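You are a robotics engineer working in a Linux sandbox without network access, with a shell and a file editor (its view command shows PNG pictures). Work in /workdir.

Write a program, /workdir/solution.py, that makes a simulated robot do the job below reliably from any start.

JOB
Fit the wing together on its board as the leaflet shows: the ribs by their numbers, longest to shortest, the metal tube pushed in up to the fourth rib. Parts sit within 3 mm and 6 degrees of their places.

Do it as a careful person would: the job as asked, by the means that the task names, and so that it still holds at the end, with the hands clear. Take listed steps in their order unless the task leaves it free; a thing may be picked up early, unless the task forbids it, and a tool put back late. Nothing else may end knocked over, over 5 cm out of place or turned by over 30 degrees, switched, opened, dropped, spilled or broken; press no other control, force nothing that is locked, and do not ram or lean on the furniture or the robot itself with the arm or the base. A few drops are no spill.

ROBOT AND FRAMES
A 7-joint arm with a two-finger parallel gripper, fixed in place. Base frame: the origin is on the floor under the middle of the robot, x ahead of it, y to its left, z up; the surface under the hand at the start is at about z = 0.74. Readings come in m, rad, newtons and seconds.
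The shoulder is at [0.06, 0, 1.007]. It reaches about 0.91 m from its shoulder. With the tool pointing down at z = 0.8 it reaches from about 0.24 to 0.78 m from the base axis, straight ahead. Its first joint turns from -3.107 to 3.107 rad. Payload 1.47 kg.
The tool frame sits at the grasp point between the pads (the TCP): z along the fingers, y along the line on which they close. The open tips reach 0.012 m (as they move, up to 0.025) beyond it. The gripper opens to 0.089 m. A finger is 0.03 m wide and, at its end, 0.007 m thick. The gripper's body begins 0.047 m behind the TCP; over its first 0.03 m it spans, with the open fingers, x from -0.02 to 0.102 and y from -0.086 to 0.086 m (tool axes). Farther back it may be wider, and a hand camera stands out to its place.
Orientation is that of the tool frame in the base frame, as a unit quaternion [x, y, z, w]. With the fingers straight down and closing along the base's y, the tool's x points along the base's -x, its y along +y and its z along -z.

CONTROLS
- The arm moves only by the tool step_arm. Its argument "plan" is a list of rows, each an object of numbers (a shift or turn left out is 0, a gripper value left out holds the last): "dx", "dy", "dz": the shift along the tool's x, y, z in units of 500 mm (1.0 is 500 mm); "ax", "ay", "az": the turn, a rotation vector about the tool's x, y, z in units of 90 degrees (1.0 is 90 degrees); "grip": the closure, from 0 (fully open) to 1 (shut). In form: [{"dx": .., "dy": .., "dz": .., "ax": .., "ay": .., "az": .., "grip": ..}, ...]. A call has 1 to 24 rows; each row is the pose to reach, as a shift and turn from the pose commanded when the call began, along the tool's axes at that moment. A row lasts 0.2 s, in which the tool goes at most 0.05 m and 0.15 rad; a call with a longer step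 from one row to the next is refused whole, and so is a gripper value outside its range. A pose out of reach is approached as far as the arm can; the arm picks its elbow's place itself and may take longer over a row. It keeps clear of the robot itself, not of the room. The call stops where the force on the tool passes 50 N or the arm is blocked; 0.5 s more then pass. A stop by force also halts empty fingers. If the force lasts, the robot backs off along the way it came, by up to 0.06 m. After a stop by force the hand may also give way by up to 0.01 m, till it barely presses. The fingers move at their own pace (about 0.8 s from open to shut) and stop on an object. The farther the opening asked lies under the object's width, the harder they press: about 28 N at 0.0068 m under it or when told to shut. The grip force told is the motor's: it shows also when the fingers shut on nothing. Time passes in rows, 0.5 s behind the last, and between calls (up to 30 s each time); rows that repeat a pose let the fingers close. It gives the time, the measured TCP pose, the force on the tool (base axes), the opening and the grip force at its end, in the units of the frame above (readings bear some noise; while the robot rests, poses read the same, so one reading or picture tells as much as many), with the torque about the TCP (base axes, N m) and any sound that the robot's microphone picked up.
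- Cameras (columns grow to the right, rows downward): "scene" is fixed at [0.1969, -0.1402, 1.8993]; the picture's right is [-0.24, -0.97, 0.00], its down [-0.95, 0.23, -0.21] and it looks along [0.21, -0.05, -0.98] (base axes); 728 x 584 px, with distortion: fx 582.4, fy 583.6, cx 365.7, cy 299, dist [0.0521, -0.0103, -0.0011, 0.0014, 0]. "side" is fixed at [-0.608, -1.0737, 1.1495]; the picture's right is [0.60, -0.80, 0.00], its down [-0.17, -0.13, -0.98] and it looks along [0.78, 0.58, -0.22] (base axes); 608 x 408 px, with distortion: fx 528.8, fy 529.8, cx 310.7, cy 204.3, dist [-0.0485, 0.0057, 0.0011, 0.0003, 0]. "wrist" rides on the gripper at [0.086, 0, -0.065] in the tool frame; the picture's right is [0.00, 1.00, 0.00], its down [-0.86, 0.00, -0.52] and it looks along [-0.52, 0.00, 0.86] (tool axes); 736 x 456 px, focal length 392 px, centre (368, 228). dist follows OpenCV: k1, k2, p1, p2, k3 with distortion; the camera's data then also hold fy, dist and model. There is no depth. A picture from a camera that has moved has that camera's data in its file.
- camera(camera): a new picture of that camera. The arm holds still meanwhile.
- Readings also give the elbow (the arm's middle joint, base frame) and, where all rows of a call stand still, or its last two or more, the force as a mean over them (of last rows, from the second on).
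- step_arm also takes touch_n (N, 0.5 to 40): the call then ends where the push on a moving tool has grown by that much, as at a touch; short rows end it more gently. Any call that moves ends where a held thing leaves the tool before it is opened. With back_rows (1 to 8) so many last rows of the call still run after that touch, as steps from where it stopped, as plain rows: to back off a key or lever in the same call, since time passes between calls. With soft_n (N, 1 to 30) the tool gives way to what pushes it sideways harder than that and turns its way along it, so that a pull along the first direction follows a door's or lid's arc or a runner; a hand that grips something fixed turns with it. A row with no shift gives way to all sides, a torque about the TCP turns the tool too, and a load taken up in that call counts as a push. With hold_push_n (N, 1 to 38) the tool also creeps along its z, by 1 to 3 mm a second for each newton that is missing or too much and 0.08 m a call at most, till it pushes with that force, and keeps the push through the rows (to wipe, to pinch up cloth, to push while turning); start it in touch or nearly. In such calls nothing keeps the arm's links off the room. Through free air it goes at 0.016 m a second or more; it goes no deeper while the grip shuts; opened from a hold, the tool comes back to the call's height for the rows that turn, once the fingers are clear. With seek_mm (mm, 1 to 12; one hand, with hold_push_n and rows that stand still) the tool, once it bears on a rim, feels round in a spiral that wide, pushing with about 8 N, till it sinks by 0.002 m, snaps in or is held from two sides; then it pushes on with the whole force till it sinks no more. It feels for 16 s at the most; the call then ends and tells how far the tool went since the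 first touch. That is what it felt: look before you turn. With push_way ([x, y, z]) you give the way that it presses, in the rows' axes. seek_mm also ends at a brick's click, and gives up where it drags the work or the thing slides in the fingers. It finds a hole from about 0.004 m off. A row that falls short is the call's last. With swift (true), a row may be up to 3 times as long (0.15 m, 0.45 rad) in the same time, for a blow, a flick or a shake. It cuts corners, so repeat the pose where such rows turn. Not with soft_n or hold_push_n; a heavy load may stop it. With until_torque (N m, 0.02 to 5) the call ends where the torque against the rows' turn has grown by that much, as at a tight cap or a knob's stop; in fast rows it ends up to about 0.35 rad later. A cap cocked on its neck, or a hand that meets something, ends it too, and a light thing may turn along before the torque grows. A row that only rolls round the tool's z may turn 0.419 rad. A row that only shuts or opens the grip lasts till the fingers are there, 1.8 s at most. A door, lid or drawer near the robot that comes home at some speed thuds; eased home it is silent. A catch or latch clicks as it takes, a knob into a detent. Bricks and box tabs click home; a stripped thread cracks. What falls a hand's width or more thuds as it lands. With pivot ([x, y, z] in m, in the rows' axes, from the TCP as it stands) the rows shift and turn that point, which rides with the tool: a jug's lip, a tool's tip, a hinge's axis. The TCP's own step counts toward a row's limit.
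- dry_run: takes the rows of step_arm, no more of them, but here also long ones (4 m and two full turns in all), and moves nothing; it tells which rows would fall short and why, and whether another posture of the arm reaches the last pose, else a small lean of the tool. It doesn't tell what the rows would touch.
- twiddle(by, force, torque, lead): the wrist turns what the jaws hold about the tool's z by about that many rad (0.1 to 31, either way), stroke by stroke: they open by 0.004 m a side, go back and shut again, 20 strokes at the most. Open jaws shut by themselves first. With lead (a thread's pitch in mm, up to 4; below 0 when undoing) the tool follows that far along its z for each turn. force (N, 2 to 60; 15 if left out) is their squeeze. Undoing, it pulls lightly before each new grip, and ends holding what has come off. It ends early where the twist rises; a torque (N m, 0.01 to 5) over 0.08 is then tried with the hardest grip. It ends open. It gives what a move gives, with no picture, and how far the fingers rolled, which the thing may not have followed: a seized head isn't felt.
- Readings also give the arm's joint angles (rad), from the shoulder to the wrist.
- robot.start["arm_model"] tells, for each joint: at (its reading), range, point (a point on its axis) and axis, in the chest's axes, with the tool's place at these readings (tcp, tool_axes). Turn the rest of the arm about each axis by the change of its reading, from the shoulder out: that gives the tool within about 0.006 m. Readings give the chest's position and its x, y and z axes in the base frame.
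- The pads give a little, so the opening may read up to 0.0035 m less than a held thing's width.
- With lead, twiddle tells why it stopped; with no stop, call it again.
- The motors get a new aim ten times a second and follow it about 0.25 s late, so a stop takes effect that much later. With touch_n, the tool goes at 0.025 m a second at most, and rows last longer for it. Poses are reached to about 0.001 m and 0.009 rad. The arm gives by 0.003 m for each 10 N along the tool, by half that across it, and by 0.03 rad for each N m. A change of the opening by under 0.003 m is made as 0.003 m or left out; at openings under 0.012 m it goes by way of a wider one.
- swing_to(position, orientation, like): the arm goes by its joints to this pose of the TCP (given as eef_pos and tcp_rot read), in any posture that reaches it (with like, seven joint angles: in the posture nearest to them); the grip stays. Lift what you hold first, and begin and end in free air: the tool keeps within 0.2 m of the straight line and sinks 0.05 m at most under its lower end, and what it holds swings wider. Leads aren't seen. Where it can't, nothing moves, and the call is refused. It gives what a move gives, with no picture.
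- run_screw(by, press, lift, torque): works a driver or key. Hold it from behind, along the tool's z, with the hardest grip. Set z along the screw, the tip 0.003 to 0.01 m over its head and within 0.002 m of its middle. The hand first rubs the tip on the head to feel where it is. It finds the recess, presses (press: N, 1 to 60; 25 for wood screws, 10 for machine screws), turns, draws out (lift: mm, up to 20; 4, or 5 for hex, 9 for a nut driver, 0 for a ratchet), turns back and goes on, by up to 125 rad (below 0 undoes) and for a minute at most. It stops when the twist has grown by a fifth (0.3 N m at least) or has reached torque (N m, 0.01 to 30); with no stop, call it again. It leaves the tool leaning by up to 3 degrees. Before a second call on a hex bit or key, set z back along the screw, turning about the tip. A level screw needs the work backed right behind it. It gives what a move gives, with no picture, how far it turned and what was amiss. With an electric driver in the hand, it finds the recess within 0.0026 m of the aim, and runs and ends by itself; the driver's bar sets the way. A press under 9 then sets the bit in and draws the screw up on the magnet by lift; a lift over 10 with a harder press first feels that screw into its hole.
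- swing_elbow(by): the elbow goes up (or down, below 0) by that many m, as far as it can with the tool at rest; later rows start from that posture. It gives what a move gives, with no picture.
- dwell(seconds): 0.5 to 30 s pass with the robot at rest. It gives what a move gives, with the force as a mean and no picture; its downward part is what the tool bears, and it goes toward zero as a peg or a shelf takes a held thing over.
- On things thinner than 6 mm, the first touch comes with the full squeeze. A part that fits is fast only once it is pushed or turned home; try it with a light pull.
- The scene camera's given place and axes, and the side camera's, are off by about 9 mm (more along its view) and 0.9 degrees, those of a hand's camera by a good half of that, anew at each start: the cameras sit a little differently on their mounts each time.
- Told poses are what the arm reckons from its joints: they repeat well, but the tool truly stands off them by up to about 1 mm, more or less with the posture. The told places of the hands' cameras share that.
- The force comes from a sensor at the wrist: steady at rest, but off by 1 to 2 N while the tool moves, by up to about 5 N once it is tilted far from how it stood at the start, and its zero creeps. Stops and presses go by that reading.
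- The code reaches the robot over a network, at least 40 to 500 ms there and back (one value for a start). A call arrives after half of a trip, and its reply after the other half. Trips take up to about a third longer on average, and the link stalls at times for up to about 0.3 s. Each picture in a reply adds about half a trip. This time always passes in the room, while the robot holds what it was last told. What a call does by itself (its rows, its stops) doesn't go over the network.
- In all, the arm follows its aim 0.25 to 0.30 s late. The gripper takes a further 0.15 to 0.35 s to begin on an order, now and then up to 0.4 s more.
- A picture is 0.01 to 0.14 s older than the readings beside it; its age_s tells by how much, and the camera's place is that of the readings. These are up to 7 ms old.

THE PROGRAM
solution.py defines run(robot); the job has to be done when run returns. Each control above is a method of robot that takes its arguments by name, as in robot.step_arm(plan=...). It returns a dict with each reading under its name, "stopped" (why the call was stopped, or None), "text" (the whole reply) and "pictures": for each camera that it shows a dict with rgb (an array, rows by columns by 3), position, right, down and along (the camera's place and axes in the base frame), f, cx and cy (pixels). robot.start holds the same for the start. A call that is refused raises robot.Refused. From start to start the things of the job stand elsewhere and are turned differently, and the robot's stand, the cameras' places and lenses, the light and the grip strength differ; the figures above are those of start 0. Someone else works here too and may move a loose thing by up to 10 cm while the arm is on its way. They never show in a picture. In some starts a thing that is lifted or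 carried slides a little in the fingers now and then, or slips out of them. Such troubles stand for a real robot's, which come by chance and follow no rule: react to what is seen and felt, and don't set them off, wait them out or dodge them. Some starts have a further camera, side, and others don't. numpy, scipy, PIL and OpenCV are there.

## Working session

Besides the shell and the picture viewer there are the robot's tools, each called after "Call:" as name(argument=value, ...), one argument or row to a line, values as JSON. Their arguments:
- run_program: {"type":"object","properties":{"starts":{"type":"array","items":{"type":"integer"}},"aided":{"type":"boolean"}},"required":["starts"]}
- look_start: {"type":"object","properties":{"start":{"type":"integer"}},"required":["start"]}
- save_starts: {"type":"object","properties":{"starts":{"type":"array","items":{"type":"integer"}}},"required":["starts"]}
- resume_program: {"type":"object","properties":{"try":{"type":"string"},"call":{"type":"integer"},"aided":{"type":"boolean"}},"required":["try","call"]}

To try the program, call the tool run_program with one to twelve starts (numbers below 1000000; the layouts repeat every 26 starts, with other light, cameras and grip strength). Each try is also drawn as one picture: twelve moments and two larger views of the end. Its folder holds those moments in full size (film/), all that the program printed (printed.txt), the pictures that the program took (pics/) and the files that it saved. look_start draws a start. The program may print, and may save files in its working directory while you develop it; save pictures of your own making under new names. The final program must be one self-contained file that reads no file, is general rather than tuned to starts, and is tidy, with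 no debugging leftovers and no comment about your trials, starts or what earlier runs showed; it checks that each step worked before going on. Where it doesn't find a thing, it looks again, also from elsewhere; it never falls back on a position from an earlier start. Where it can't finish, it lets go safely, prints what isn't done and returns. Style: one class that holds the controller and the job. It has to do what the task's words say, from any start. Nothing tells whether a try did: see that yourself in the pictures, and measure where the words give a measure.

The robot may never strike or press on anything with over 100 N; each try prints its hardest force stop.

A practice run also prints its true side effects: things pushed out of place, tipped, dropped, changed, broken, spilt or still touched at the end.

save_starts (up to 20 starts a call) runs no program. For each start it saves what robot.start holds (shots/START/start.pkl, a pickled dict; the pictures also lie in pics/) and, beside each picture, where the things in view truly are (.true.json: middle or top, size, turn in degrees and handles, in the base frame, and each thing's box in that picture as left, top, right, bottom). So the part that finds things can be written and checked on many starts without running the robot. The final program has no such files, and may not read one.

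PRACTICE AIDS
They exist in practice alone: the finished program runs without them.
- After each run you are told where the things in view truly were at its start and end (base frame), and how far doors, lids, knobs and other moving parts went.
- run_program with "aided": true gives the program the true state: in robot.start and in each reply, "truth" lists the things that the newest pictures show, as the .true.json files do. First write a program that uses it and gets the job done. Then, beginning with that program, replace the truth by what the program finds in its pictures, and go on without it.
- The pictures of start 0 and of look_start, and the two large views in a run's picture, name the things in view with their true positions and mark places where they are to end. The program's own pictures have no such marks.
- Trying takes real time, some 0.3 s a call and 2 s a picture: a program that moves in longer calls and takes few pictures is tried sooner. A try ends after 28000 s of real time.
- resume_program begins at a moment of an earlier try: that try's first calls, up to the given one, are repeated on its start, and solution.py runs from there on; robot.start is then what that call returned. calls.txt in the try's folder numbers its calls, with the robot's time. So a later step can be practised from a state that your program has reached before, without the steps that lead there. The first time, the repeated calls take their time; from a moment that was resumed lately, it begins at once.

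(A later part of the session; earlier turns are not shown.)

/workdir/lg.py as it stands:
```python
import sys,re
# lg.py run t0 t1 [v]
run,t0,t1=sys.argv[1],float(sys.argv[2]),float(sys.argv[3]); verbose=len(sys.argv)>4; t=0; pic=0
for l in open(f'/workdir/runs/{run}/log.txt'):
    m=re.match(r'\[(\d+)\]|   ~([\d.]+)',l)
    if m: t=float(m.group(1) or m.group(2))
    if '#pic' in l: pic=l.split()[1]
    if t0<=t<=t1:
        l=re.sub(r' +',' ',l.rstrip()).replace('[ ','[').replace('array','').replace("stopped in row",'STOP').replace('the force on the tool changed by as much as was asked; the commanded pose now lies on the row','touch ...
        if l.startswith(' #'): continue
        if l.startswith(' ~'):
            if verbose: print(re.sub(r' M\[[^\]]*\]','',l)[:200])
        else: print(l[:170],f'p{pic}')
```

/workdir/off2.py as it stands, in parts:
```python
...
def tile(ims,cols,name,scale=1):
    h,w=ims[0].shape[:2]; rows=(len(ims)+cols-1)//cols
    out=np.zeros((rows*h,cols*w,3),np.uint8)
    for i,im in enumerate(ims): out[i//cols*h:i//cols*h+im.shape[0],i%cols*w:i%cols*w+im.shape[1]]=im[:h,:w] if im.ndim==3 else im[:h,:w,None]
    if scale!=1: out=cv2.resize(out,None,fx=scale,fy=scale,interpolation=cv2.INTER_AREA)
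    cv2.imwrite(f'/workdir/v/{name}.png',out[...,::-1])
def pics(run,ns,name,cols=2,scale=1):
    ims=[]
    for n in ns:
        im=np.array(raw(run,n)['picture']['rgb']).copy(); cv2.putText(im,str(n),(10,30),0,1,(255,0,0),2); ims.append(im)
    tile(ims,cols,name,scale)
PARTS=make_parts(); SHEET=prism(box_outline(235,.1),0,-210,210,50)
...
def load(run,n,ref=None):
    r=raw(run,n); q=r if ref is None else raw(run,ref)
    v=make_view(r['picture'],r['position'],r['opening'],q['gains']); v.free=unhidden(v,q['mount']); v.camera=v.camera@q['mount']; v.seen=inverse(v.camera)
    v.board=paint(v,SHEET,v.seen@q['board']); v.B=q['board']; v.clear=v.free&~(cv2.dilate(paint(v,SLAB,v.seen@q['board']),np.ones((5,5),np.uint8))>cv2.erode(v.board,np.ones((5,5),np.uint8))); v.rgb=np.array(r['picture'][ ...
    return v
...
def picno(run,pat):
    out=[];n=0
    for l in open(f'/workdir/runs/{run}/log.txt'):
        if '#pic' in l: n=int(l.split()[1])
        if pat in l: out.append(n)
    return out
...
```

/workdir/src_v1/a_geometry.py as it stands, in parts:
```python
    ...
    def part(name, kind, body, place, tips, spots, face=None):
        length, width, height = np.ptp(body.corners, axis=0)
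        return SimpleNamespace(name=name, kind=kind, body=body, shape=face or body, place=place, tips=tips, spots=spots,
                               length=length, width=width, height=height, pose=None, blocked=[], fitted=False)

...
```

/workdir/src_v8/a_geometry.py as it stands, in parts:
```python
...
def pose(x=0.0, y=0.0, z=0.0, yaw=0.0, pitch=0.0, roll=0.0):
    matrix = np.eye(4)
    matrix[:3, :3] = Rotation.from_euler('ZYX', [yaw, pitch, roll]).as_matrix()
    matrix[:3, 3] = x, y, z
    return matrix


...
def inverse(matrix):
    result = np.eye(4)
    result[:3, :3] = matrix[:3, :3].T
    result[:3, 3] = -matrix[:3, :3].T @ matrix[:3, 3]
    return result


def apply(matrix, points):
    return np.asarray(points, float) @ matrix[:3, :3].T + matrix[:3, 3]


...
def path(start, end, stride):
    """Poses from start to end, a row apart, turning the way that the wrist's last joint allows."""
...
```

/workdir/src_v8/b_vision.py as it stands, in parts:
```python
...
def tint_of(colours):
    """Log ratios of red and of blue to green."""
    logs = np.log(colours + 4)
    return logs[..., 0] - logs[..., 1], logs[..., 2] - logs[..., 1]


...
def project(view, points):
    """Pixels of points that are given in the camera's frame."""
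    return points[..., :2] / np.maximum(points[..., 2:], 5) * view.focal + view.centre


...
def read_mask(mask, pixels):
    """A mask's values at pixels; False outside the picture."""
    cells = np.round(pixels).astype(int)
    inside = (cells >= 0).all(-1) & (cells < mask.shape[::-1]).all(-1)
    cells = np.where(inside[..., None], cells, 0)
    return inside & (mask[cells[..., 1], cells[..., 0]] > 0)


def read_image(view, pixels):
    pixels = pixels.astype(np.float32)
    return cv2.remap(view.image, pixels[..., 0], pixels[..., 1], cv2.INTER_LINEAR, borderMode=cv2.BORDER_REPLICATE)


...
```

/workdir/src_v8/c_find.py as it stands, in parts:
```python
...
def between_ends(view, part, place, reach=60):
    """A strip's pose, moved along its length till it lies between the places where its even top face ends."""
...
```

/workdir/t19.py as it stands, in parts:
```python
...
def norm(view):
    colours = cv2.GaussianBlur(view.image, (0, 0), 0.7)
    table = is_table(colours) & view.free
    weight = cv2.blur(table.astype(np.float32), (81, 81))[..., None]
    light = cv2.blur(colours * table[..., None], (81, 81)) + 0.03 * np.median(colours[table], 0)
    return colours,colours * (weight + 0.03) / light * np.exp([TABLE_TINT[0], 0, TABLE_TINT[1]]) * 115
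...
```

```bash
cd /workdir && python lg.py 032_start73 100 330 v | cut -c1-210 | head -150
```

```text
 ~100.5 at [500.1 366.9 897.9] h45 e[-0.2 -0. 0.2 -0.9 -2.2 1.3] F[0.1, -0.1, -0.2] o88.9 g0.2
[102] board [0.2 0.08 -0.09 -0.1 0.03 -0.36] 672 p14
[102] inspected main spar [0. 0.1 -0.2 0. -1.7 2. ] 215 0.6 p14
[102] ===== rear spar p14
 ~105.8 at [716.5 14.2 1070. ] h1 e[0.1 -1.2 -0.1 -0.9 1.9 -3.6] F[0.1, -1.4, 0.0] o88.9 g0.0
 ~108.6 at [716.5 14.2 1070. ] h1 e[0.3 0.1 0.2 -2.5 3.8 2.2] F[0.0, -1.4, 0.1] o88.9 g0.0 swing
 ~109.5 at [716.5 14.2 1070. ] h1 e[0.3 -0. 0.2 -2.5 3.8 2.2] F[0.0, -1.4, 0.1] o88.9 g0.0
[111] guesses [(1.84, ([654., 103.]))] p15
 ~114.6 at [684.8 66.2 885.8] h-50 e[-0. 0.2 0.2 0. 0.6 -0. ] F[0.4, -0.3, 0.0] o88.9 g0.1
 ~116.0 at [684.8 66.2 885.8] h-50 e[0.1 0.2 -0.2 -0.8 -1.2 0. ] F[0.1, -0.3, -0.3] o88.9 g0.1 swing
 ~116.9 at [684.8 66.2 885.8] h-50 e[-0.2 0.1 0.3 0. -3.8 -2.7] F[0.1, -0.5, -0.1] o88.9 g0.0
[118] measured rear spar 0 [652.8 101.8 752.2] ypr[40. -0. -0.9] 0.83 True p16
[118] grip 0.0 [0. 0. 28.1] ypr[0. 0. 180.] [652.8 101.9 780.3] ypr[40. 0. 180.] 4.0 p16
 ~121.9 at [650.2 99.7 865. ] h40 e[0. -0.3 -0.2 1.2 2.6 -4. ] F[0.2, -0.6, 0.1] o13.0 g0.1
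 ~123.3 at [650.2 99.7 865. ] h40 e[-0.6 0.3 -0.2 4.4 -0.5 0.4] F[0.1, -0.3, -0.1] o13.0 g0.0 swing
 ~124.4 at [650.2 99.7 836.2] h40 e[-0.2 0.1 0.8 4.4 -0.5 0.4] F[0.2, -0.3, -0.2] o13.0 g0.0
[126] hover [-0. 0.1 0. -0. 0. -0.5] 187 p17
 ~127.0 at [652.7 102. 808.3] h40 e[0.4 0. -0.2 4.4 -0.5 -0.1] F[0.3, -0.3, -0.3] o13.0 g0.1
 ~129.1 at [652.7 102. 780.3] h40 e[-0.3 0.1 -0.1 4.4 -0.5 -0.1] F[0.4, -0.5, -0.1] o13.0 g0.0 {5}
 ~130.7 at [652.7 102. 780.3] h40 e[-0.3 0.1 -0.2 4.4 -0.5 -0.1] F[0.3, -0.4, -0.1] o4.0 g26.0
 ~132.3 at [652.7 102. 810.3] h40 e[-0.3 -0. -0. 4.4 -0.5 -0.1] F[0.2, -0.1, -0.4] o4.0 g25.5
 ~134.9 at [652.7 102. 812.3] h40 e[-0.1 -0.1 -0.1 4.4 -0.5 -0.1] F[0.2, -0.3, -0.2] o4.0 g25.3
 ~136.3 at [588.8 152. 812.3] h18 e[-0.1 0.4 0.1 -2.9 5.8 -1. ] F[0.0, -0.5, -0.2] o18.0 g0.0
 ~137.9 at [588.8 152. 812.3] h18 e[0.2 0.1 0. -0.6 4.1 -3. ] F[0.1, -0.6, -0.1] o0.0 g23.1
[138] DROPPED rear spar 0.06 p18
[138] TROUBLE rear spar dropped on purpose p18
 ~139.4 at [588.8 152. 812.3] h18 e[0.3 0.2 0. -0.6 4.1 -3. ] F[0.3, -0.4, 0.0] o11.9 g0.1
 ~140.9 at [588.8 152. 857.3] h18 e[-0.6 -0.2 -0.7 -0.6 4.1 -3. ] F[0.2, -0.3, -0.3] o11.9 g0.1
[141] ===== rear spar p18
 ~143.7 at [550.3 140.9 1069.9] h16 e[0.4 -0.1 0.5 1.6 -0.9 -0.8] F[0.0, -1.7, 0.1] o88.9 g0.0
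 ~145.3 at [550.3 140.9 1069.9] h16 e[0.8 -0.5 0.2 0. -0.6 4.9] F[0.0, -1.6, 0.3] o88.9 g0.0 swing
 ~147.1 at [550.3 140.9 1069.9] h16 e[-0.1 -0.2 0.1 0. -0.6 4.9] F[0.0, -1.6, 0.0] o88.9 g0.1
[148] guesses [(1.88, ([639., 112.])), (0.95, ([823., -54.]))] p19
 ~154.0 at [670.9 76.1 885.8] h-49 e[-0. -0.2 -0. 2.1 -2. 3.9] F[0.1, -0.2, 0.1] o88.9 g0.1
 ~155.6 at [670.9 76.1 885.8] h-49 e[0.2 0. -0.3 0.9 0.7 -0.5] F[0.5, -0.4, -0.2] o88.9 g0.0 swing
 ~156.6 at [670.9 76.1 885.8] h-49 e[0.3 -0. 0.1 0.9 0.7 -0.5] F[0.2, -0.2, -0.2] o88.9 g0.0
 ~161.0 at [600.1 104.6 905.9] h11 e[0.5 -0.3 -0.3 0.1 -2. -4.1] F[0.0, -1.2, 0.2] o88.9 g0.1
 ~163.1 at [600.1 104.6 905.9] h11 e[0.9 -0.3 -0.3 2.1 0.5 2.7] F[-0.1, -1.5, 0.2] o88.9 g0.0 swing
 ~164.1 at [600.1 104.6 905.9] h11 e[0.7 -0.3 -0.1 2.1 0.5 2.7] F[0.1, -1.4, 0.1] o88.9 g0.0
[165] identified rear spar 90 [640.7 111.8 752.2] ypr[40.5 0. -0. ] 0.55 p21
[165] grip 1.88 [0. 0. 23.9] ypr[0. 0. 180.] [640.7 111.8 776.2] ypr[40.5 0. 180. ] 12.0 p21
 ~171.8 at [638.1 109.6 865. ] h41 e[-0.7 0.2 -0.1 3.3 -3.1 -1.6] F[0.4, -0.5, 0.0] o20.9 g0.0
 ~173.9 at [638.1 109.6 865. ] h41 e[-0.3 0.1 -0.4 2.1 -5.6 -3.4] F[0.1, -0.5, -0.1] o20.9 g0.1 swing
 ~175.0 at [638.1 109.6 828.2] h41 e[-0.4 0.2 0. 0.7 -1.9 -3.4] F[0.2, -0.6, -0.3] o20.9 g0.0
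[176] hover [0. -0.1 -0. 0. -0. -0.7] 168 p22
 ~177.4 at [640.7 111.7 804.2] h40 e[-0.1 0.2 -0.6 -0. -0. -4.2] F[0.3, -0.4, 0.0] o20.9 g0.2
 ~179.8 at [640.7 111.7 776.2] h40 e[-0.1 0.3 0.3 0.7 -1.9 -4.2] F[0.0, -0.4, 0.0] o20.9 g0.1 {5}
 ~181.2 at [640.7 111.7 776.2] h40 e[-0. 0.4 -0. 0.7 -1.9 -0.4] F[0.0, -0.5, 0.0] o11.9 g27.2
 ~182.7 at [640.7 111.7 806.2] h40 e[-0.4 0.2 0.2 0.7 -1.9 -0.4] F[-0.3, -0.3, -0.6] o11.9 g28.0
 ~188.1 at [279.9 173.4 904. ] h128 e[-0.4 -0.8 0.5 -0.9 0.1 3.9] F[0.0, -0.7, -0.1] o11.9 g27.6
 ~192.0 at [473.5 326.2 1177.9] h128 e[0. -0.3 -0. -1. 0.1 2.4] F[-0.8, -4.9, 2.9] o11.9 g27.7
 ~193.4 at [473.5 326.2 1177.9] h128 e[0. -0.4 0.1 -1. 0.1 2.4] F[-0.8, -4.8, 2.7] o15.8 g0.1
 ~195.9 at [473.5 326.2 1177.9] h128 e[-0.4 0.2 -0.3 3.5 -1. -1.4] F[-0.6, -4.9, 2.6] o15.8 g0.1
 ~197.2 at [473.5 326.2 1177.9] h128 e[0.1 0.1 -0.2 3.5 -1. -1.4] F[-0.8, -4.9, 2.9] o3.6 g25.0
[198] tipped 111 3.6 p24
 ~202.7 at [279.9 173.4 904. ] h128 e[-0.1 -0.5 0.2 2.7 -1.7 3.9] F[0.2, -0.3, 0.1] o4.0 g25.5
 ~208.1 at [418.6 285.1 804. ] h-42 e[0.4 0.4 0.2 -3.7 3.3 -2.9] F[0.1, -0.4, -0.1] o4.0 g25.4
[209] board [-0.3 0.27 -0.14 0.11 0.06 0.75] 213 p25
[209] in hand [-0. 0.08 0. -0. -0. -0.1 ] 39 p25
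 ~210.6 at [418.5 285.5 796.9] h-42 e[-0.1 0.2 0.2 -3.9 3.4 -2.1] F[0.6, 0.0, 0.4] o3.6 g25.2
 ~213.6 at [418.5 285.5 776.9] h-42 e[-0.3 -0.1 -8.1 -3.9 3.4 -2.1] F[-0.1, -0.6, 0.5] o3.6 g25.1 {5} STOP 12: touch's line, as far along as the tool got
[214] lowered [-0.3 -0.1 -5.1 -3.9 3.4 -2.1] p25
 ~215.1 at [418.5 285.5 785. ] h-42 e[-0.2 -0.5 -0.4 -2. 2.6 -2.1] F[0.7, -0.2, 1.3] o11.9 g0.1
 ~216.6 at [418.5 285.5 830. ] h-42 e[-0.3 0. 0.1 -2. 2.6 -2.1] F[0.1, -0.5, 0.1] o11.9 g0.0
 ~217.6 at [418.5 285.5 835. ] h-42 e[-0.1 0.3 0.2 -3.9 3.4 -2.1] F[0.0, -0.9, 0.0] o11.9 g0.0
 ~220.9 at [450.6 321.2 896.9] h48 e[0.3 0.3 -0.2 -1.8 -3.8 -0.2] F[0.0, -0.3, 0.0] o88.9 g0.0
 ~222.7 at [450.6 321.2 896.9] h48 e[-0.7 -0.3 0.2 -0.9 -1.2 -2.9] F[0.1, -0.6, 0.1] o88.9 g0.1 swing
 ~223.7 at [450.6 321.2 896.9] h48 e[-0.6 0.1 0.3 -0.9 -1.2 -2.9] F[0.2, -0.4, 0.1] o88.9 g0.0
[225] board [0.2 -0.36 -0.02 -0.01 0.18 -0.53] 619 p26
[225] inspected rear spar [0. -0.1 -0.2 0. -2.5 3.5] 256 0.9 p26
[225] ===== main spar p26
 ~226.5 at [500.1 366.8 897.9] h45 e[0.4 -0.4 0.1 1. -1.4 3. ] F[0.2, -0.2, 0.2] o88.9 g0.1
 ~227.4 at [500.1 366.8 897.9] h45 e[-0.2 -0.5 0.5 0.3 0.4 3. ] F[0.2, -0.5, 0.0] o88.9 g0.0 swing
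 ~228.3 at [500.1 366.8 897.9] h45 e[-0.2 -0.5 0.6 0.3 0.4 3. ] F[0.1, -0.4, 0.0] o88.9 g0.0
[230] board [-0.05 0.1 -0.15 -0.12 0.07 0.3 ] 580 p27
[230] inspected main spar [0. 0.1 -0.3 0. -2.3 1.7] 238 0.7 p27
[230] ===== rear spar p27
 ~231.2 at [450.5 320.9 896.9] h48 e[-0.7 0.2 -0.4 0.1 1.5 -3.2] F[0.4, -0.2, 0.1] o88.9 g0.0
 ~232.2 at [450.5 320.9 896.9] h48 e[-0.3 0.2 -0.3 0.2 1.5 -0.6] F[0.3, -0.3, 0.1] o88.9 g0.0 swing
 ~233.1 at [450.5 320.9 896.9] h48 e[-0.3 0.1 -0.3 0.2 1.5 -0.6] F[0.4, -0.2, 0.0] o88.9 g0.0
[234] board [0.28 0.09 -0.03 0.08 0.11 -0.26] 694 p28
[234] inspected rear spar [0. -0. -0.1 0. -2.8 3.7] 246 0.9 p28
[234] ===== leading edge p28
 ~238.4 at [716.5 14.2 1070. ] h1 e[-0.5 -0.6 -0.2 1.1 -2.5 -3. ] F[0.4, -1.3, 0.1] o88.9 g0.0
 ~240.4 at [716.5 14.2 1070. ] h1 e[0.1 -0.1 -0.4 -2.5 -0.1 2.2] F[0.2, -1.6, 0.2] o88.9 g0.1 swing
 ~242.1 at [716.5 14.2 1070. ] h1 e[0. -0.3 -0.2 -0.5 -0. 2.7] F[0.2, -1.4, 0.2] o88.9 g0.1
[243] guesses [(1.61, ([831., -58.]))] p29
 ~246.7 at [739.7 -17.4 865. ] h-24 e[-0.4 -0.6 0.3 0.3 -1.1 0.1] F[0.0, -2.1, 1.6] o88.9 g0.0
 ~250.0 at [739.7 -17.4 865. ] h-24 e[0.3 -0.4 0.1 0.4 1.6 0.7] F[0.2, -2.2, 1.4] o88.9 g0.0 swing
 ~251.0 at [739.7 -17.4 853.2] h-24 e[-0.2 0.6 0.1 0.4 1.6 0.7] F[0.2, -2.2, 1.7] o88.9 g0.0
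[252] measured leading edge 0 [831.7 -59.9 739.5] ypr[-114.5 0.2 -0. ] 0.97 True p30
[252] grip 3.7 [103. 0. 25.3] ypr[0. 0. 180.] [784.5 -151.6 764.9] ypr[-114.5 0. -168.5] 9.0 p30
 ~257.6 at [777.4 -144.7 865. ] h-114 e[0.6 0.5 0.1 0.1 0.2 1.1] F[0.0, -0.7, -0.1] o18.0 g0.0
 ~259.4 at [777.4 -144.7 865. ] h-114 e[-0.3 0.1 -0.6 0.1 -0.1 -1.6] F[0.3, -1.2, 0.7] o18.0 g0.0 swing
 ~261.2 at [777.4 -144.7 824. ] h-114 e[-0.8 -1.6 -1.9 -1. 1.6 -1.8] F[0.2, -0.5, -0.4] o18.0 g0.0
[262] hover [-0. -0. -0. 0. -0. -1.6] 209 p31
 ~263.9 at [784.4 -151.6 792.9] h-115 e[-0.1 -0.2 0.1 -3.8 2.2 -0.7] F[0.3, -0.6, -0.9] o18.0 g0.0
 ~267.1 at [784.4 -151.6 764.9] h-115 e[-0.7 -0.8 -2.2 0.1 -0.1 -0.4] F[0.3, -0.4, 3.7] o18.0 g0.1 {5}
 ~268.4 at [784.4 -151.6 764.9] h-115 e[-0.1 -0.3 -1.7 3.9 -2.4 -0.2] F[-0.3, -0.1, 3.9] o9.4 g28.0
 ~270.8 at [784.4 -151.6 794.9] h-115 e[0.1 0.5 -0.3 0.1 -0.1 -0.4] F[0.3, -0.7, -0.1] o9.4 g27.6
 ~274.9 at [784.4 -151.6 764.9] h-115 e[0. -0.8 -1.3 4.5 0.4 -0.5] F[0.5, -1.0, 2.4] o9.4 g27.8 {4}
 ~277.5 at [783.4 -153.6 770.4] h-115 e[0.4 -0.1 -0.5 4.4 5.9 -3.1] F[-0.4, -0.2, 2.8] o9.4 g28.6
 ~280.0 at [784.4 -151.6 794.9] h-115 e[-0.3 0.5 0.1 -2.1 3.2 -0.8] F[0.4, -0.7, -0.4] o9.4 g27.8
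 ~284.1 at [784.4 -151.6 764.9] h-115 e[-0.4 -1.3 -1.7 2.8 -0.7 -0.4] F[0.8, -0.6, 2.1] o9.4 g28.0 {4}
 ~286.4 at [785.3 -149.5 770.4] h-115 e[0. 0.2 -0.8 0.6 1.5 0.8] F[0.4, -0.5, 0.4] o9.4 g27.9
 ~289.0 at [784.4 -151.6 794.9] h-115 e[-0.4 0.3 0.1 2.9 -0.5 1.3] F[0.3, -0.6, -0.4] o9.4 g28.0
[290] TROUBLE leading edge it is wedged in its rest p34
 ~293.8 at [784.4 -151.6 760. ] h-115 e[-0.3 -2.4 -8.4 4.6 8. 3.2] F[0.3, -0.7, -0.1] o9.4 g28.2 {4} STOP 12: touch's line, as far along as the tool got
 ~295.1 at [784.4 -151.6 768.7] h-115 e[0. 0.3 -0.8 -2.2 3.5 2. ] F[0.3, -0.8, 0.2] o18.0 g0.0
 ~296.7 at [784.4 -151.6 813.7] h-115 e[-0.4 0.3 -0.4 -2.2 3.5 2. ] F[0.4, -1.1, -0.4] o18.0 g0.0
[297] ===== leading edge p34
 ~298.4 at [784.4 -151.6 835. ] h-115 e[0.5 0.3 0.5 -2.2 3.5 2. ] F[0.4, -0.7, 0.0] o18.0 g0.0
 ~303.0 at [745.2 -143.4 1069.9] h-12 e[-1.3 -0.3 -0.2 0.3 -1.5 -4.6] F[0.4, -1.6, 0.1] o88.9 g0.0
 ~304.3 at [745.2 -143.4 1069.9] h-12 e[-0.7 0.8 0.1 -2.2 -1.4 -3.2] F[0.3, -1.5, 0.3] o88.9 g0.0 swing
 ~306.1 at [745.2 -143.4 1069.9] h-12 e[0.4 0.1 0. -2.7 -1.5 -1.3] F[0.3, -1.5, 0.1] o88.9 g0.0
[307] guesses [(1.88, ([830., -60.])), (1.46, ([698., -6.]))] p35
 ~310.7 at [739.8 -17.9 865. ] h-25 e[-0.9 -0.8 -0.4 2. -8.3 -0.6] F[0.0, -1.5, 1.1] o88.9 g0.1
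 ~312.0 at [739.8 -17.9 865. ] h-25 e[-0.3 -0.4 -0.5 -0.3 1.2 -0.9] F[0.0, -2.1, 1.3] o88.9 g0.0 swing
 ~312.9 at [739.8 -17.9 853.2] h-25 e[0.5 0.1 -0.2 -2.2 2.6 -1.5] F[0.0, -2.2, 1.4] o88.9 g0.1
 ~316.9 at [790.4 -56.9 905.9] h-4 e[0.3 0.6 -0.3 3. -0.1 -0.2] F[0.0, -1.4, -0.4] o88.9 g0.0
 ~318.4 at [790.4 -56.9 905.9] h-4 e[-0. 0.4 -0.4 -0.8 0. -1.2] F[0.4, -1.7, 0.5] o88.9 g0.0 swing
 ~319.4 at [790.4 -56.9 905.9] h-4 e[-0.3 0.1 -0.3 -0.8 0. -1.2] F[0.2, -1.5, 0.2] o88.9 g0.2
[321] identified leading edge 0 [831. -60.1 739.2] ypr[-114.7 0. -0. ] 1.0 p37
[321] grip 3.63 [103. -0. 25.3] ypr[180. 0. 180.] [783.5 -151.6 764.6] ypr[65.3 0. 168.5] 9.0 p37
 ~327.7 at [773.6 -150.8 865. ] h65 e[0. 0.1 -0.6 2.1 -2.9 -2.3] F[0.2, -0.8, -0.4] o18.0 g0.1
 ~328.8 at [773.6 -150.8 865. ] h65 e[0.5 -0.3 -0.3 -0.7 -2.3 -2.3] F[0.1, -0.9, -0.1] o18.0 g0.1 swing
```

```bash
cd /workdir && grep -n "=====\|TROUBLE" runs/032_start67/log.txt | cut -c1-100 | head -60
```

```text
1:[0] ===== main spar
69:[108] ===== rear spar
106:[159] ===== leading edge
143:[213] ===== trailing edge
180:[268] ===== rib 1
226:[321] ===== rib 2
252:[353] ===== rib 3
278:[387] ===== rib 4
290:[403] TROUBLE rib 4 it slipped out of the fingers
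293:[406] ===== rib 4
327:[460] TROUBLE rib 4 it had fallen over and is laid down again
330:[463] ===== rib 4
379:[538] ===== leading edge
386:[544] ===== trailing edge
393:[551] ===== rib 1
400:[556] ===== rib 2
407:[561] ===== rib 3
414:[568] ===== rib 4
421:[573] ===== rib 5
436:[595] TROUBLE rib 5 dropped on purpose
439:[598] ===== rib 5
479:[657] ===== leading edge
486:[663] ===== trailing edge
493:[669] ===== rib 1
500:[674] ===== rib 2
507:[680] ===== rib 3
514:[685] ===== rib 4
521:[691] ===== rib 5
528:[697] ===== rib 6
554:[733] ===== rib 7
580:[765] ===== rib 8
591:[779] TROUBLE rib 8 it slipped out of the fingers
594:[782] ===== rib 8
634:[835] ===== leading edge
641:[841] ===== trailing edge
648:[847] ===== rib 1
655:[852] ===== rib 2
662:[857] ===== rib 3
669:[863] ===== rib 4
676:[868] ===== rib 5
683:[873] ===== rib 6
690:[878] ===== rib 7
697:[883] ===== rib 8
704:[888] ===== carbon spar
729:[924] TROUBLE carbon spar the board is not where it was
733:[930] ===== carbon spar
867:[1150] TROUBLE carbon spar it does not sit in its place
870:[1153] ===== carbon spar
987:[1342] TROUBLE carbon spar it does not sit in its place
990:[1346] ===== carbon spar
1107:[1534] TROUBLE carbon spar it does not sit in its place
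1110:[1538] ===== carbon spar
1227:[1727] TROUBLE carbon spar it does not sit in its place
1230:[1730] ===== carbon spar
1347:[1921] TROUBLE carbon spar it does not sit in its place
1350:[1924] ===== carbon spar
1467:[2114] TROUBLE carbon spar it does not sit in its place
1470:[2117] ===== carbon spar
1587:[2308] TROUBLE carbon spar it does not sit in its place
1590:[2311] ===== carbon spar
```

```bash
cd /workdir && python - <<'E'
from off2 import *
pics('032_start73',[31,32,33,34],'a',2,0.8)
E
python lg.py 032_start67 888 1345 | cut -c1-200
```

```text
[888] board [0.05 0.18 0.13 0.02 -0.1 -0.09] 190 p100
[888] inspected rib 8 [-0. -0.3 -0.1 -0. -2.5 -0.5] 95 0.4 p100
[888] ===== carbon spar p100
[895] guesses [(1.69, ([497., -463.]))] p101
[903] measured carbon spar 0 [492.2 -460. 752.2] ypr[155.6 -0. -0. ] 0.44 True p102
[903] grip 0.0 [0. 0. 26.7] ypr[0. 0. 180.] [492.2 -460. 778.9] ypr[-24.4 0. 180. ] 6.0 p102
[910] hover [0. -3.1 -0. 0. -0. 26.3] 177 p103
[924] board [-0.97 -1.45 0.1 -0.02 0.03 -0.27] 7 p105
[924] TROUBLE carbon spar the board is not where it was p105
[930] ===== carbon spar p105
[958] calibrated [0. -0. 0. 0. 0. 0. -0.62 0.63 0.77 -0.23] 530 p109
[965] guesses [(1.71, ([485., -109.]))] p110
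[979] identified carbon spar 0 [485.6 -110.7 772.3] ypr[89.9 -1.3 0. ] 0.61 p112
[979] grip 7.82 [-96.5 0. 30.3] ypr[0. -20.1 180. ] [485.7 -5.2 805. ] ypr[-90.1 -18.8 180. ] 6.0 p112
[987] hover [-0. 0.1 0. -0. 0. 0.5] 101 p113
[998] board [-0.16 -0.08 -0.23 0.09 -0.21 -1.18] 115 p115
[998] in hand [-0. 0.06 -0. -0. -0. 0.58] 37 p115
[1003] lowered [0.4 -0.4 0.2 -2. -1.6 -3.8] p115
[1013] pressed -1.0 p115
[1023] pressed -0.9 p115
[1032] board [-0.04 -0.04 -0.13 0.05 -0.12 -0.3 ] 224 p116
[1032] crept -5.8 p116
[1057] board [-0.17 -0.18 -0.16 0.07 -0.16 -0.41] 216 p117
[1057] crept 6.7 p117
[1082] board [0.07 -0.02 -0.22 0.07 -0.18 0.03] 212 p118
[1082] crept -5.8 p118
[1107] board [0.33 0.28 -0.26 0.07 -0.21 0.3 ] 224 p119
[1107] crept 6.0 p119
[1132] board [-0.15 -0.32 -0.15 0.05 -0.14 -0.75] 225 p120
[1132] crept -5.5 p120
[1150] TROUBLE carbon spar it does not sit in its place p120
[1153] ===== carbon spar p120
[1160] guesses [(1.68, ([483., -107.]))] p121
[1174] identified carbon spar 0 [484.4 -103.1 772.2] ypr[89.8 -1.3 0.2] 0.59 p123
[1174] grip 6.82 [-8.5 0. 30.3] ypr[0. -20.1 180. ] [484.5 -92.6 802.7] ypr[-90.2 -18.8 -180. ] 6.0 p123
[1183] hover [-0. -0. -0. 0. 0. 0.1] 119 p124
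[1194] board [0.2 0.05 -0.01 0. -0. 0.02] 44 p126
[1194] in hand [-0. 0.05 0. -0. -0. 0.86] 41 p126
[1200] lowered [-0.2 -0.5 1.2 1.4 -0.9 2.4] p126
[1209] pressed -0.6 p126
[1218] pressed -0.6 p126
[1227] board [-0.23 -0.1 -0.18 0.06 -0.17 0.01] 222 p127
[1227] crept -5.5 p127
[1251] board [0.09 0.08 -0.16 0.05 -0.13 -0.28] 209 p128
[1251] crept 5.7 p128
[1276] board [-0.07 0. -0.19 0.05 -0.16 0.26] 221 p129
[1276] crept -5.5 p129
[1301] board [0.35 0.13 -0.24 0.07 -0.18 0.5 ] 225 p130
[1301] crept 5.8 p130
[1326] board [-0.25 -0.2 -0.08 0.05 -0.09 0.13] 218 p131
[1326] crept -5.5 p131
[1342] TROUBLE carbon spar it does not sit in its place p131
```

View /workdir/v/a.png

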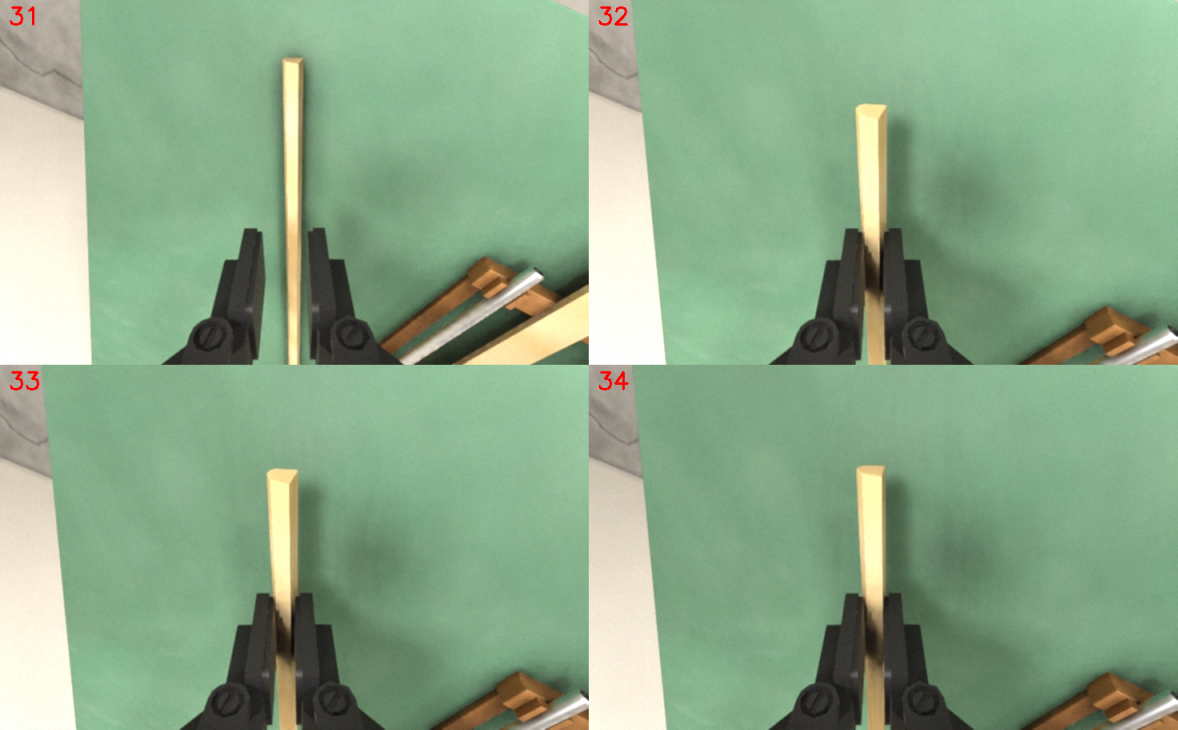

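```bash
cd /workdir && python - <<'E'
from off2 import *
pics('032_start67',[102,105,118,119],'a',2,1)
E
```

```text
(no output)
```

View /workdir/v/a.png

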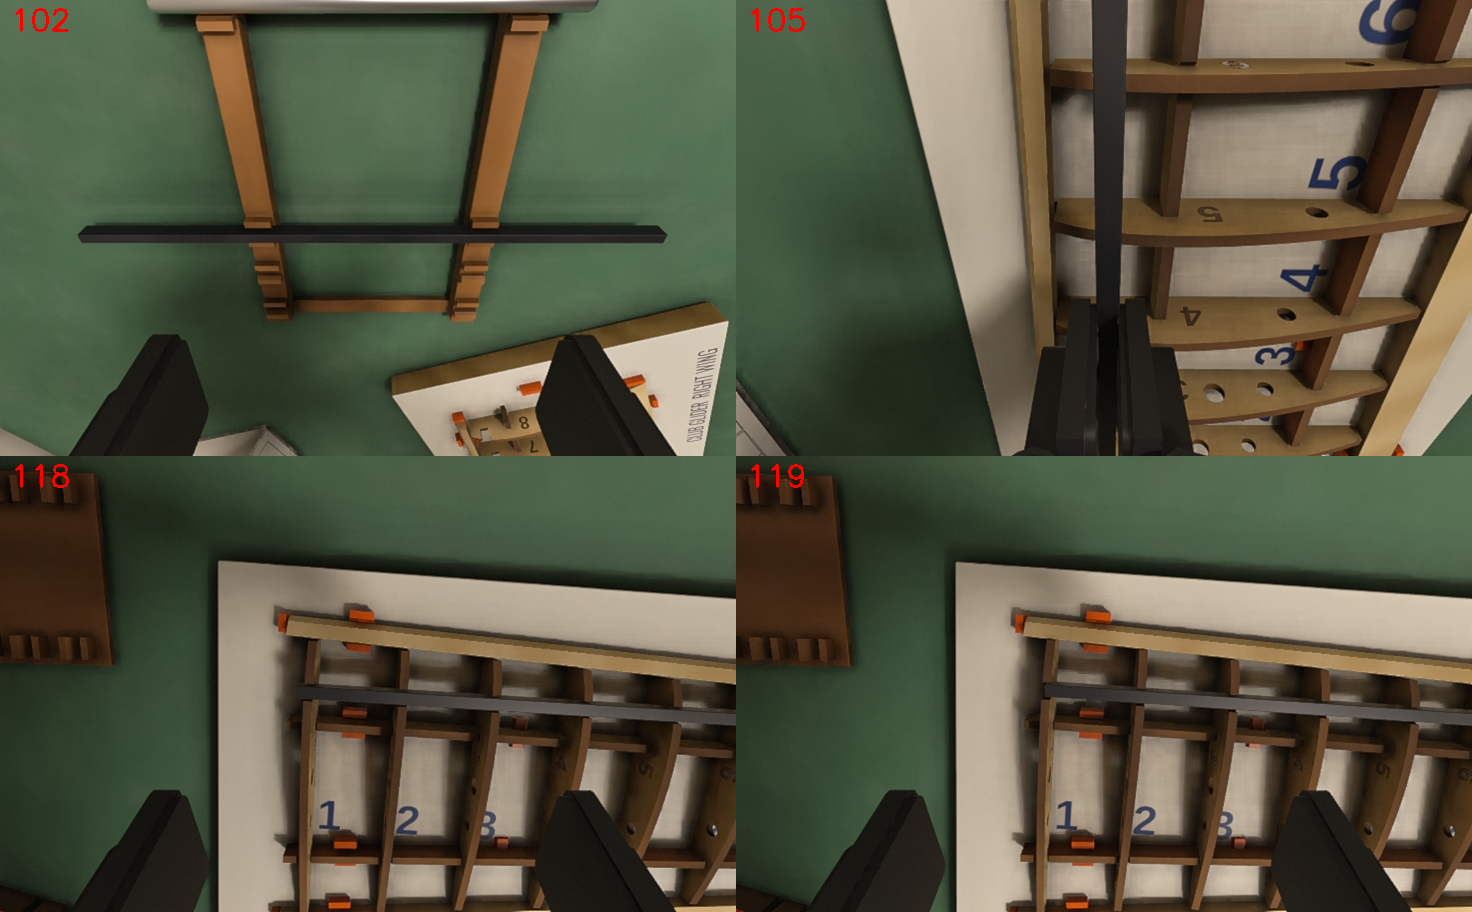

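```bash
cd /workdir && ls runs | sed 's/_start.*//' | uniq -c | tr '\n' ' '; du -sh runs; cat > t53.py <<'E'
from off2 import *
import sys
def prof(run,n):
    v=load(run,n); part=PARTS[12]; home=v.B@part.place
    along=np.arange(-178,-140,1.0)
    px=project(v,apply(v.seen@home,np.outer(along,(1,0,0))+(0,0,part.height)))
    c=read_image(v,px[None])[0]
    r,b=tint_of(c)
    print(run,n,round(v.white)); print(' a',' '.join(f'{a+160:4.0f}' for a in along)); print(' g',' '.join(f'{x:4.0f}' for x in c[:,1])); print(' w',' '.join(f'{x*100:4.0f}' for x in r-b))
for n in (116,117,118): prof('032_start67',n)
v=load('032_start67',118); cv2.imwrite('v/a.png',cv2.resize(np.clip(v.rgb[190:290,250:400]*2.0,0,255).astype(np.uint8),None,fx=6,fy=6,interpolation=cv2.INTER_CUBIC)[...,::-1])
E
python t53.py
```

```text
      1 002       1 004       2 006       1 007       1 008       1 009      12 010       2 011      12 012       1 013       1 014       1 015       1 016      12 017      12 018       1 019      12 020       1 021       1 022       1 023       1 024      12 025      12 026       1 027       1 028       1 029      12 030      12 031      12 032 19G	runs
032_start67 116 138
 a  -18  -17  -16  -15  -14  -13  -12  -11  -10   -9   -8   -7   -6   -5   -4   -3   -2   -1    0    1    2    3    4    5    6    7    8    9   10   11   12   13   14   15   16   17   18   19
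 g  173  173  171  171  170  172  167  163  157  139  126  115   97   76   65   58   53   47   46   37   42   41   43   40   41   41   41   41   42   42   42   43   43   44   44   44   44   45
 w    8    8    8    9    8    9    9    9    9   10   12   12   15   20   26   28   28   30   27   13    3    1    0    3    1    2    2    1    3    1    2    2    2    1    2    0    2    2
032_start67 117 136
 a  -18  -17  -16  -15  -14  -13  -12  -11  -10   -9   -8   -7   -6   -5   -4   -3   -2   -1    0    1    2    3    4    5    6    7    8    9   10   11   12   13   14   15   16   17   18   19
 g  173  171  173  170  171  168  165  161  155  146  132  118   95   78   72   64   58   57   53   50   42   31   26   23   12   42   42   43   43   43   42   43   43   43   44   45   46   45
 w    8    8    8    8    8    9    9    9   10   10   11   12   16   21   24   27   30   32   33   31   33   38   35   31   42    3    3    0    4    0    1    2    2    2    4    1    1    2
032_start67 118 124
 a  -18  -17  -16  -15  -14  -13  -12  -11  -10   -9   -8   -7   -6   -5   -4   -3   -2   -1    0    1    2    3    4    5    6    7    8    9   10   11   12   13   14   15   16   17   18   19
 g  156  155  156  156  156  156  152  149  144  129  116  105   90   69   59   52   46   42   39   38   38   37   36   38   38   37   38   38   38   37   39   39   37   39   39   40   39   39
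 w    8    9    9    8    8    9    9    9   10   10   11   12   16   22   24   29   29   32   25    8    2    2    1   -0    0   -0   -0   -0    4    2    1    1    2    2    3    2    1    3
```

View /workdir/v/a.png

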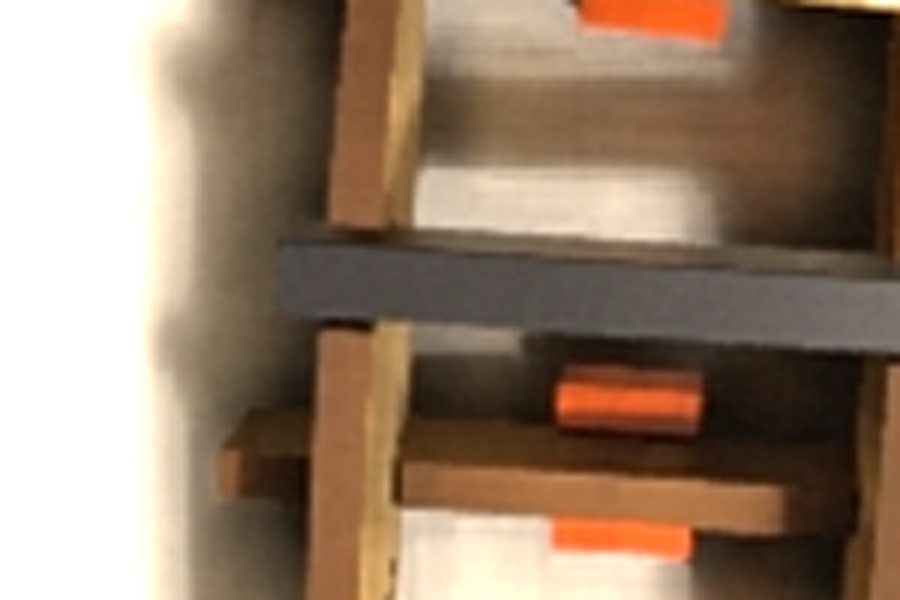

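```bash
cd /workdir && cat > t54.py <<'E'
from off2 import *
import sys
def between2(view, part, place, reach=60, k=3, thr=0.03, pen=0.2):
    along = np.arange(-part.length / 2 - reach, part.length / 2 + reach + 0.1, 0.25)
    pixels = project(view, apply(view.seen @ place, np.outer(along, (1, 0, 0)) + (0, 0, part.height)))
    colours = cv2.GaussianBlur(read_image(view, pixels[None]), (15, 1), 3)[0]
    red, blue = tint_of(colours + 0.08 * view.white)
    looks = np.c_[np.log(colours[:, 1] + 0.3 * view.white), k * red, k * blue]
    steps = np.linalg.norm(np.gradient(looks, axis=0), axis=1) * read_mask(view.free, pixels)
    rough, first = np.cumsum(np.maximum(steps - thr, 0)), np.arange(8 * reach + 1)
    last = first + round(part.length * 4)
    scores = steps[first] + steps[last] - pen * (rough[last - 10] - rough[first + 10])
    return place @ pose(along[scores.argmax()] + part.length / 2)
if not os.path.exists('crept.pkl'):
    data=[]
    for d in sorted(glob.glob('runs/0[23]*_start*')):
        run=d[5:]
        if not os.path.exists(d+'/log.txt'): continue
        ns=picno(run,'crept')
        if run=='032_start67': ns=ns[:8]
        for n in ns:
            try: v=load(run,n)
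            except Exception as e: print(run,n,e); continue
            v.raw=None; v.rgb=None; v.image=v.image.astype(np.float16)
            for a in ('board','clear','wing','wood'): delattr(v,a)
            data.append(v)
    pickle.dump(data,open('crept.pkl','wb'))
data=pickle.load(open('crept.pkl','rb')); print(len(data))
part=PARTS[12]; diffs=[]
for v in data:
    v.image=v.image.astype(np.float32)
    home=v.B@part.place
    f=lambda p: apply(inverse(home),p[:3,3])[0]
    old=f(between_ends(v,part,home,14)); new=[f(between2(v,part,home,14,k,thr,pen)) for k,thr,pen in ((3,0.012,0.2),(4,0.015,0.2),(4,0.02,0.5),(5,0.02,0.2))]
    diffs.append(np.array(new)-old)
    if np.abs(diffs[-1]).max()>0.6: print(v.name,round(old,2),np.round(new,2))
print(np.median(diffs,0))
E
python t54.py
```

```text
52
start2/132 -0.25 [0.25 0.25 0.25 0.5 ]
start65/71 1.25 [ 4.   12.25 12.25  4.  ]
start67/116 -5.75 [0.75 0.75 0.75 0.75]
start67/118 -5.5 [0.5 0.5 0.5 0.5]
start67/120 -5.5 [-0.5  -0.25 -0.25 -0.25]
start67/127 -5.75 [0.25 0.25 0.25 0.25]
start67/129 -5.5 [0.5 0.5 0.5 0.5]
start80/130 0.75 [1. 1. 1. 2.]
start80/157 1.25 [1.5  2.   2.   2.25]
[0.25 0.25 0.25 0.25]
```

```bash
cd /workdir && ls -d runs/*start65; cat > t53.py <<'E'
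from off2 import *
import sys
ims=[]
def prof(run,n):
    v=load(run,n); part=PARTS[12]; home=v.B@part.place
    along=np.arange(-170,-140,1.0)
    px=project(v,apply(v.seen@home,np.outer(along,(1,0,0))+(0,0,part.height)))
    c=read_image(v,px[None])[0]
    r,b=tint_of(c)
    print(run,n,round(v.white)); print(' a',' '.join(f'{a+160:4.0f}' for a in along)); print(' g',' '.join(f'{x:4.0f}' for x in c[:,1])); print(' w',' '.join(f'{x*100:4.0f}' for x in r-b))
    x,y=px[10].astype(int); ims.append(cv2.resize(v.rgb[y-40:y+40,x-50:x+50],None,fx=5,fy=5,interpolation=cv2.INTER_CUBIC))
prof('031_start65',71); prof('032_start80',130); prof('032_start80',157)
tile(ims,3,'a')
E
python t53.py
```

```text
runs/031_start65
031_start65 71 135
 a  -10   -9   -8   -7   -6   -5   -4   -3   -2   -1    0    1    2    3    4    5    6    7    8    9   10   11   12   13   14   15   16   17   18   19
 g  114  109  106   83   77   69   65   60   56   52   46   49   22   29   25   26   28   25   26   25   27   27   26   27   26   27   26   26   26   26
 w   14   13   13   20   20   24   24   25   29   30   28   22   20   10    8    5    5    7    9   10    6   10   11    9    3    5    3    5    7    4
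032_start80 130 136
 a  -10   -9   -8   -7   -6   -5   -4   -3   -2   -1    0    1    2    3    4    5    6    7    8    9   10   11   12   13   14   15   16   17   18   19
 g  137  138  135  132  134  132  130  126  118  105   96   44   31   33   34   32   29   34   32   32   33   32   34   36   33   34   38   36   33   34
 w    9   10   10   10   10    9    9   11   10   14   15   28    6    4    3    4    9    6    7    7    9   10    7    6    3    8    4    0    6    5
032_start80 157 131
 a  -10   -9   -8   -7   -6   -5   -4   -3   -2   -1    0    1    2    3    4    5    6    7    8    9   10   11   12   13   14   15   16   17   18   19
 g  134  130  130  127  127  124  123  119  113  105   87   83   30   30   33   32   33   34   32   30   30   33   31   30   31   32   32   32   32   34
 w    8   10    8   11   10    9   10    9   12   12   17   10   22    4    3    1   -0   -0    5    3    7    0    6    9    9    4   -0    2    5    2
```

View /workdir/v/a.png

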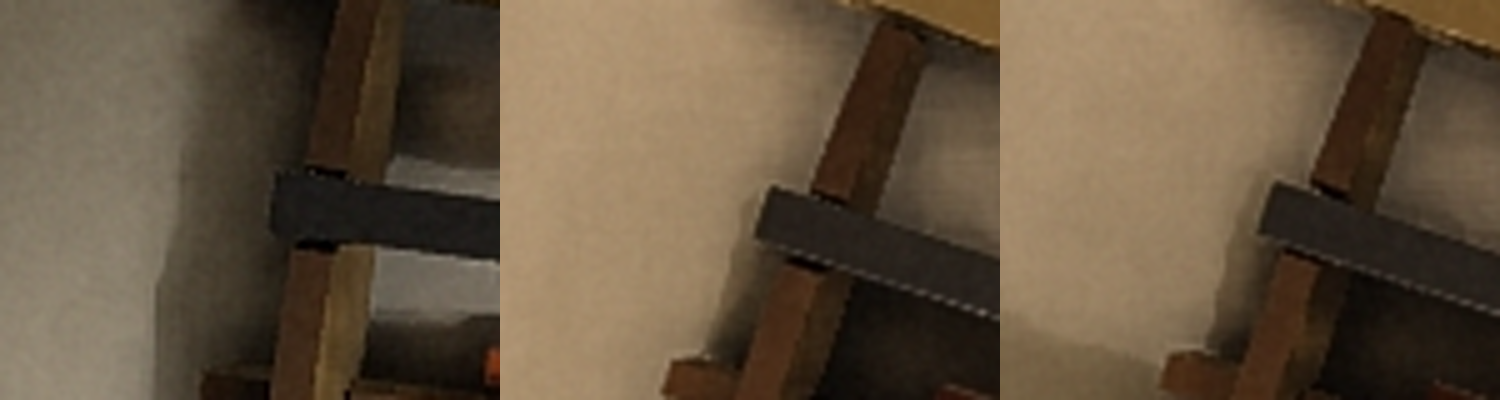

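```bash
cd /workdir && python - <<'E'
s=open('t54.py').read()
a=s.index("    pixels = project"); b=s.index("    steps = np")
s=s[:a]+'''    pixels = project(view, apply(view.seen @ place, [[(x, y, part.height) for x in along] for y in (-1.5, -0.75, 0, 0.75, 1.5)]))
    colours = cv2.GaussianBlur(read_image(view, pixels), (15, 1), 3).mean(0)
    pixels = pixels[2]
    red, blue = tint_of(colours + 0.08 * view.white)
    looks = np.c_[np.log(colours[:, 1] + 0.3 * view.white), k * red, k * blue]
'''+s[b:]
s=s.replace("((3,0.012,0.2),(4,0.015,0.2),(4,0.02,0.5),(5,0.02,0.2))","((1,0.012,0.2),(2,0.012,0.2),(3,0.012,0.2),(3,0.02,0.2),(3,0.02,0.5),(4,0.02,0.2),(5,0.02,0.2))")
open('t54.py','w').write(s)
E
python t54.py; python - <<'E'
import pickle
d=pickle.load(open('/workdir/carbon_pics.pkl','rb')); print(type(d),len(d), d[:3] if isinstance(d,list) else list(d)[:3])
E
grep -l between_ends t*.py
```

```text
52
start67/116 -5.75 [0.5  0.75 0.75 0.75 0.75 0.75 0.75]
start67/118 -5.5 [-5.25  0.5   0.5   0.5   0.5   0.5   0.5 ]
start67/120 -5.5 [-5.5  -0.25 -0.25 -0.25 -0.25 -0.25 -0.25]
start67/127 -5.75 [0.25 0.25 0.25 0.25 0.25 0.25 0.25]
start67/129 -5.5 [0.5 0.5 0.5 0.5 0.5 0.5 0.5]
start80/157 1.25 [1.5  1.5  1.5  1.5  1.5  1.5  2.25]
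[0.25 0.25 0.25 0.25 0.25 0.25 0.25]
<class 'list'> 37 [('012_start1', 63), ('012_start13', 59), ('012_start4', 59)]
t31.py
t32.py
t40.py
t47.py
t54.py
```

```bash
cd /workdir && cat > t55.py <<'E'
from off2 import *
exec(open('t54.py').read().split("if not os.path")[0])
part=PARTS[12]; n_=0
for d in sorted(glob.glob('runs/0[123]*_start*')):
    run=d[5:]
    if not os.path.exists(d+'/log.txt') or run<'017': continue
    ns=picno(run,'inspected carbon')[:3]
    for n in ns:
        try: v=load(run,n)
        except Exception as e: print(run,n,e); continue
        home=v.B@part.place; n_+=1
        f=lambda p: apply(inverse(home),p[:3,3])[0]
        old=f(between_ends(v,part,home)); new=[f(between2(v,part,home,60,k,thr,pen)) for k,thr,pen in ((2,0.012,0.2),(3,0.012,0.2),(3,0.02,0.2),(3,0.02,0.5),(4,0.02,0.2))]
        if np.abs(np.array(new)-old).max()>0.6: print(run,n,round(old,2),np.round(new,2))
print(n_)
E
python t55.py
```

```text
017_start14 60 1.5 [ 1.5 37.5 37.5  1.5 37.5]
017_start51 66 -0.25 [ -0.25  -0.25  -0.25  -0.25 -21.25]
025_start31 84 2.5 [1.75 1.75 1.75 1.75 1.75]
025_start31 91 -0.25 [0.25 0.5  0.5  0.5  0.5 ]
025_start34 79 0.5 [1.75 1.75 1.75 1.75 1.75]
025_start34 102 -0.0 [1.25 1.25 1.5  1.25 1.5 ]
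025_start35 93 1.25 [2.25 2.25 2.25 2.25 2.25]
025_start35 100 0.5 [1.25 1.25 1.25 1.25 1.5 ]
025_start37 67 -0.75 [-0.75 -0.75 -0.75 -0.75 36.75]
025_start37 79 0.25 [0.75 0.75 0.75 0.75 1.  ]
025_start37 190 0.75 [1.5  1.5  1.5  1.5  1.75]
025_start38 79 0.5 [1.  1.5 1.5 1.5 1.5]
025_start38 130 0.0 [0.75 1.   1.   1.   1.25]
025_start39 131 -0.5 [0.   0.   0.   0.   0.25]
025_start57 80 5.25 [4.25 4.25 4.25 4.25 4.25]
025_start62 79 0.5 [1.   1.25 1.25 1.25 1.25]
025_start62 94 0.75 [1.25 1.5  1.5  1.5  1.75]
030_start46 83 0.5 [  0.25   0.25   0.25   0.25 -19.5 ]
031_start66 68 -0.25 [-0.25 36.25 36.25 -0.25 36.5 ]
86
```

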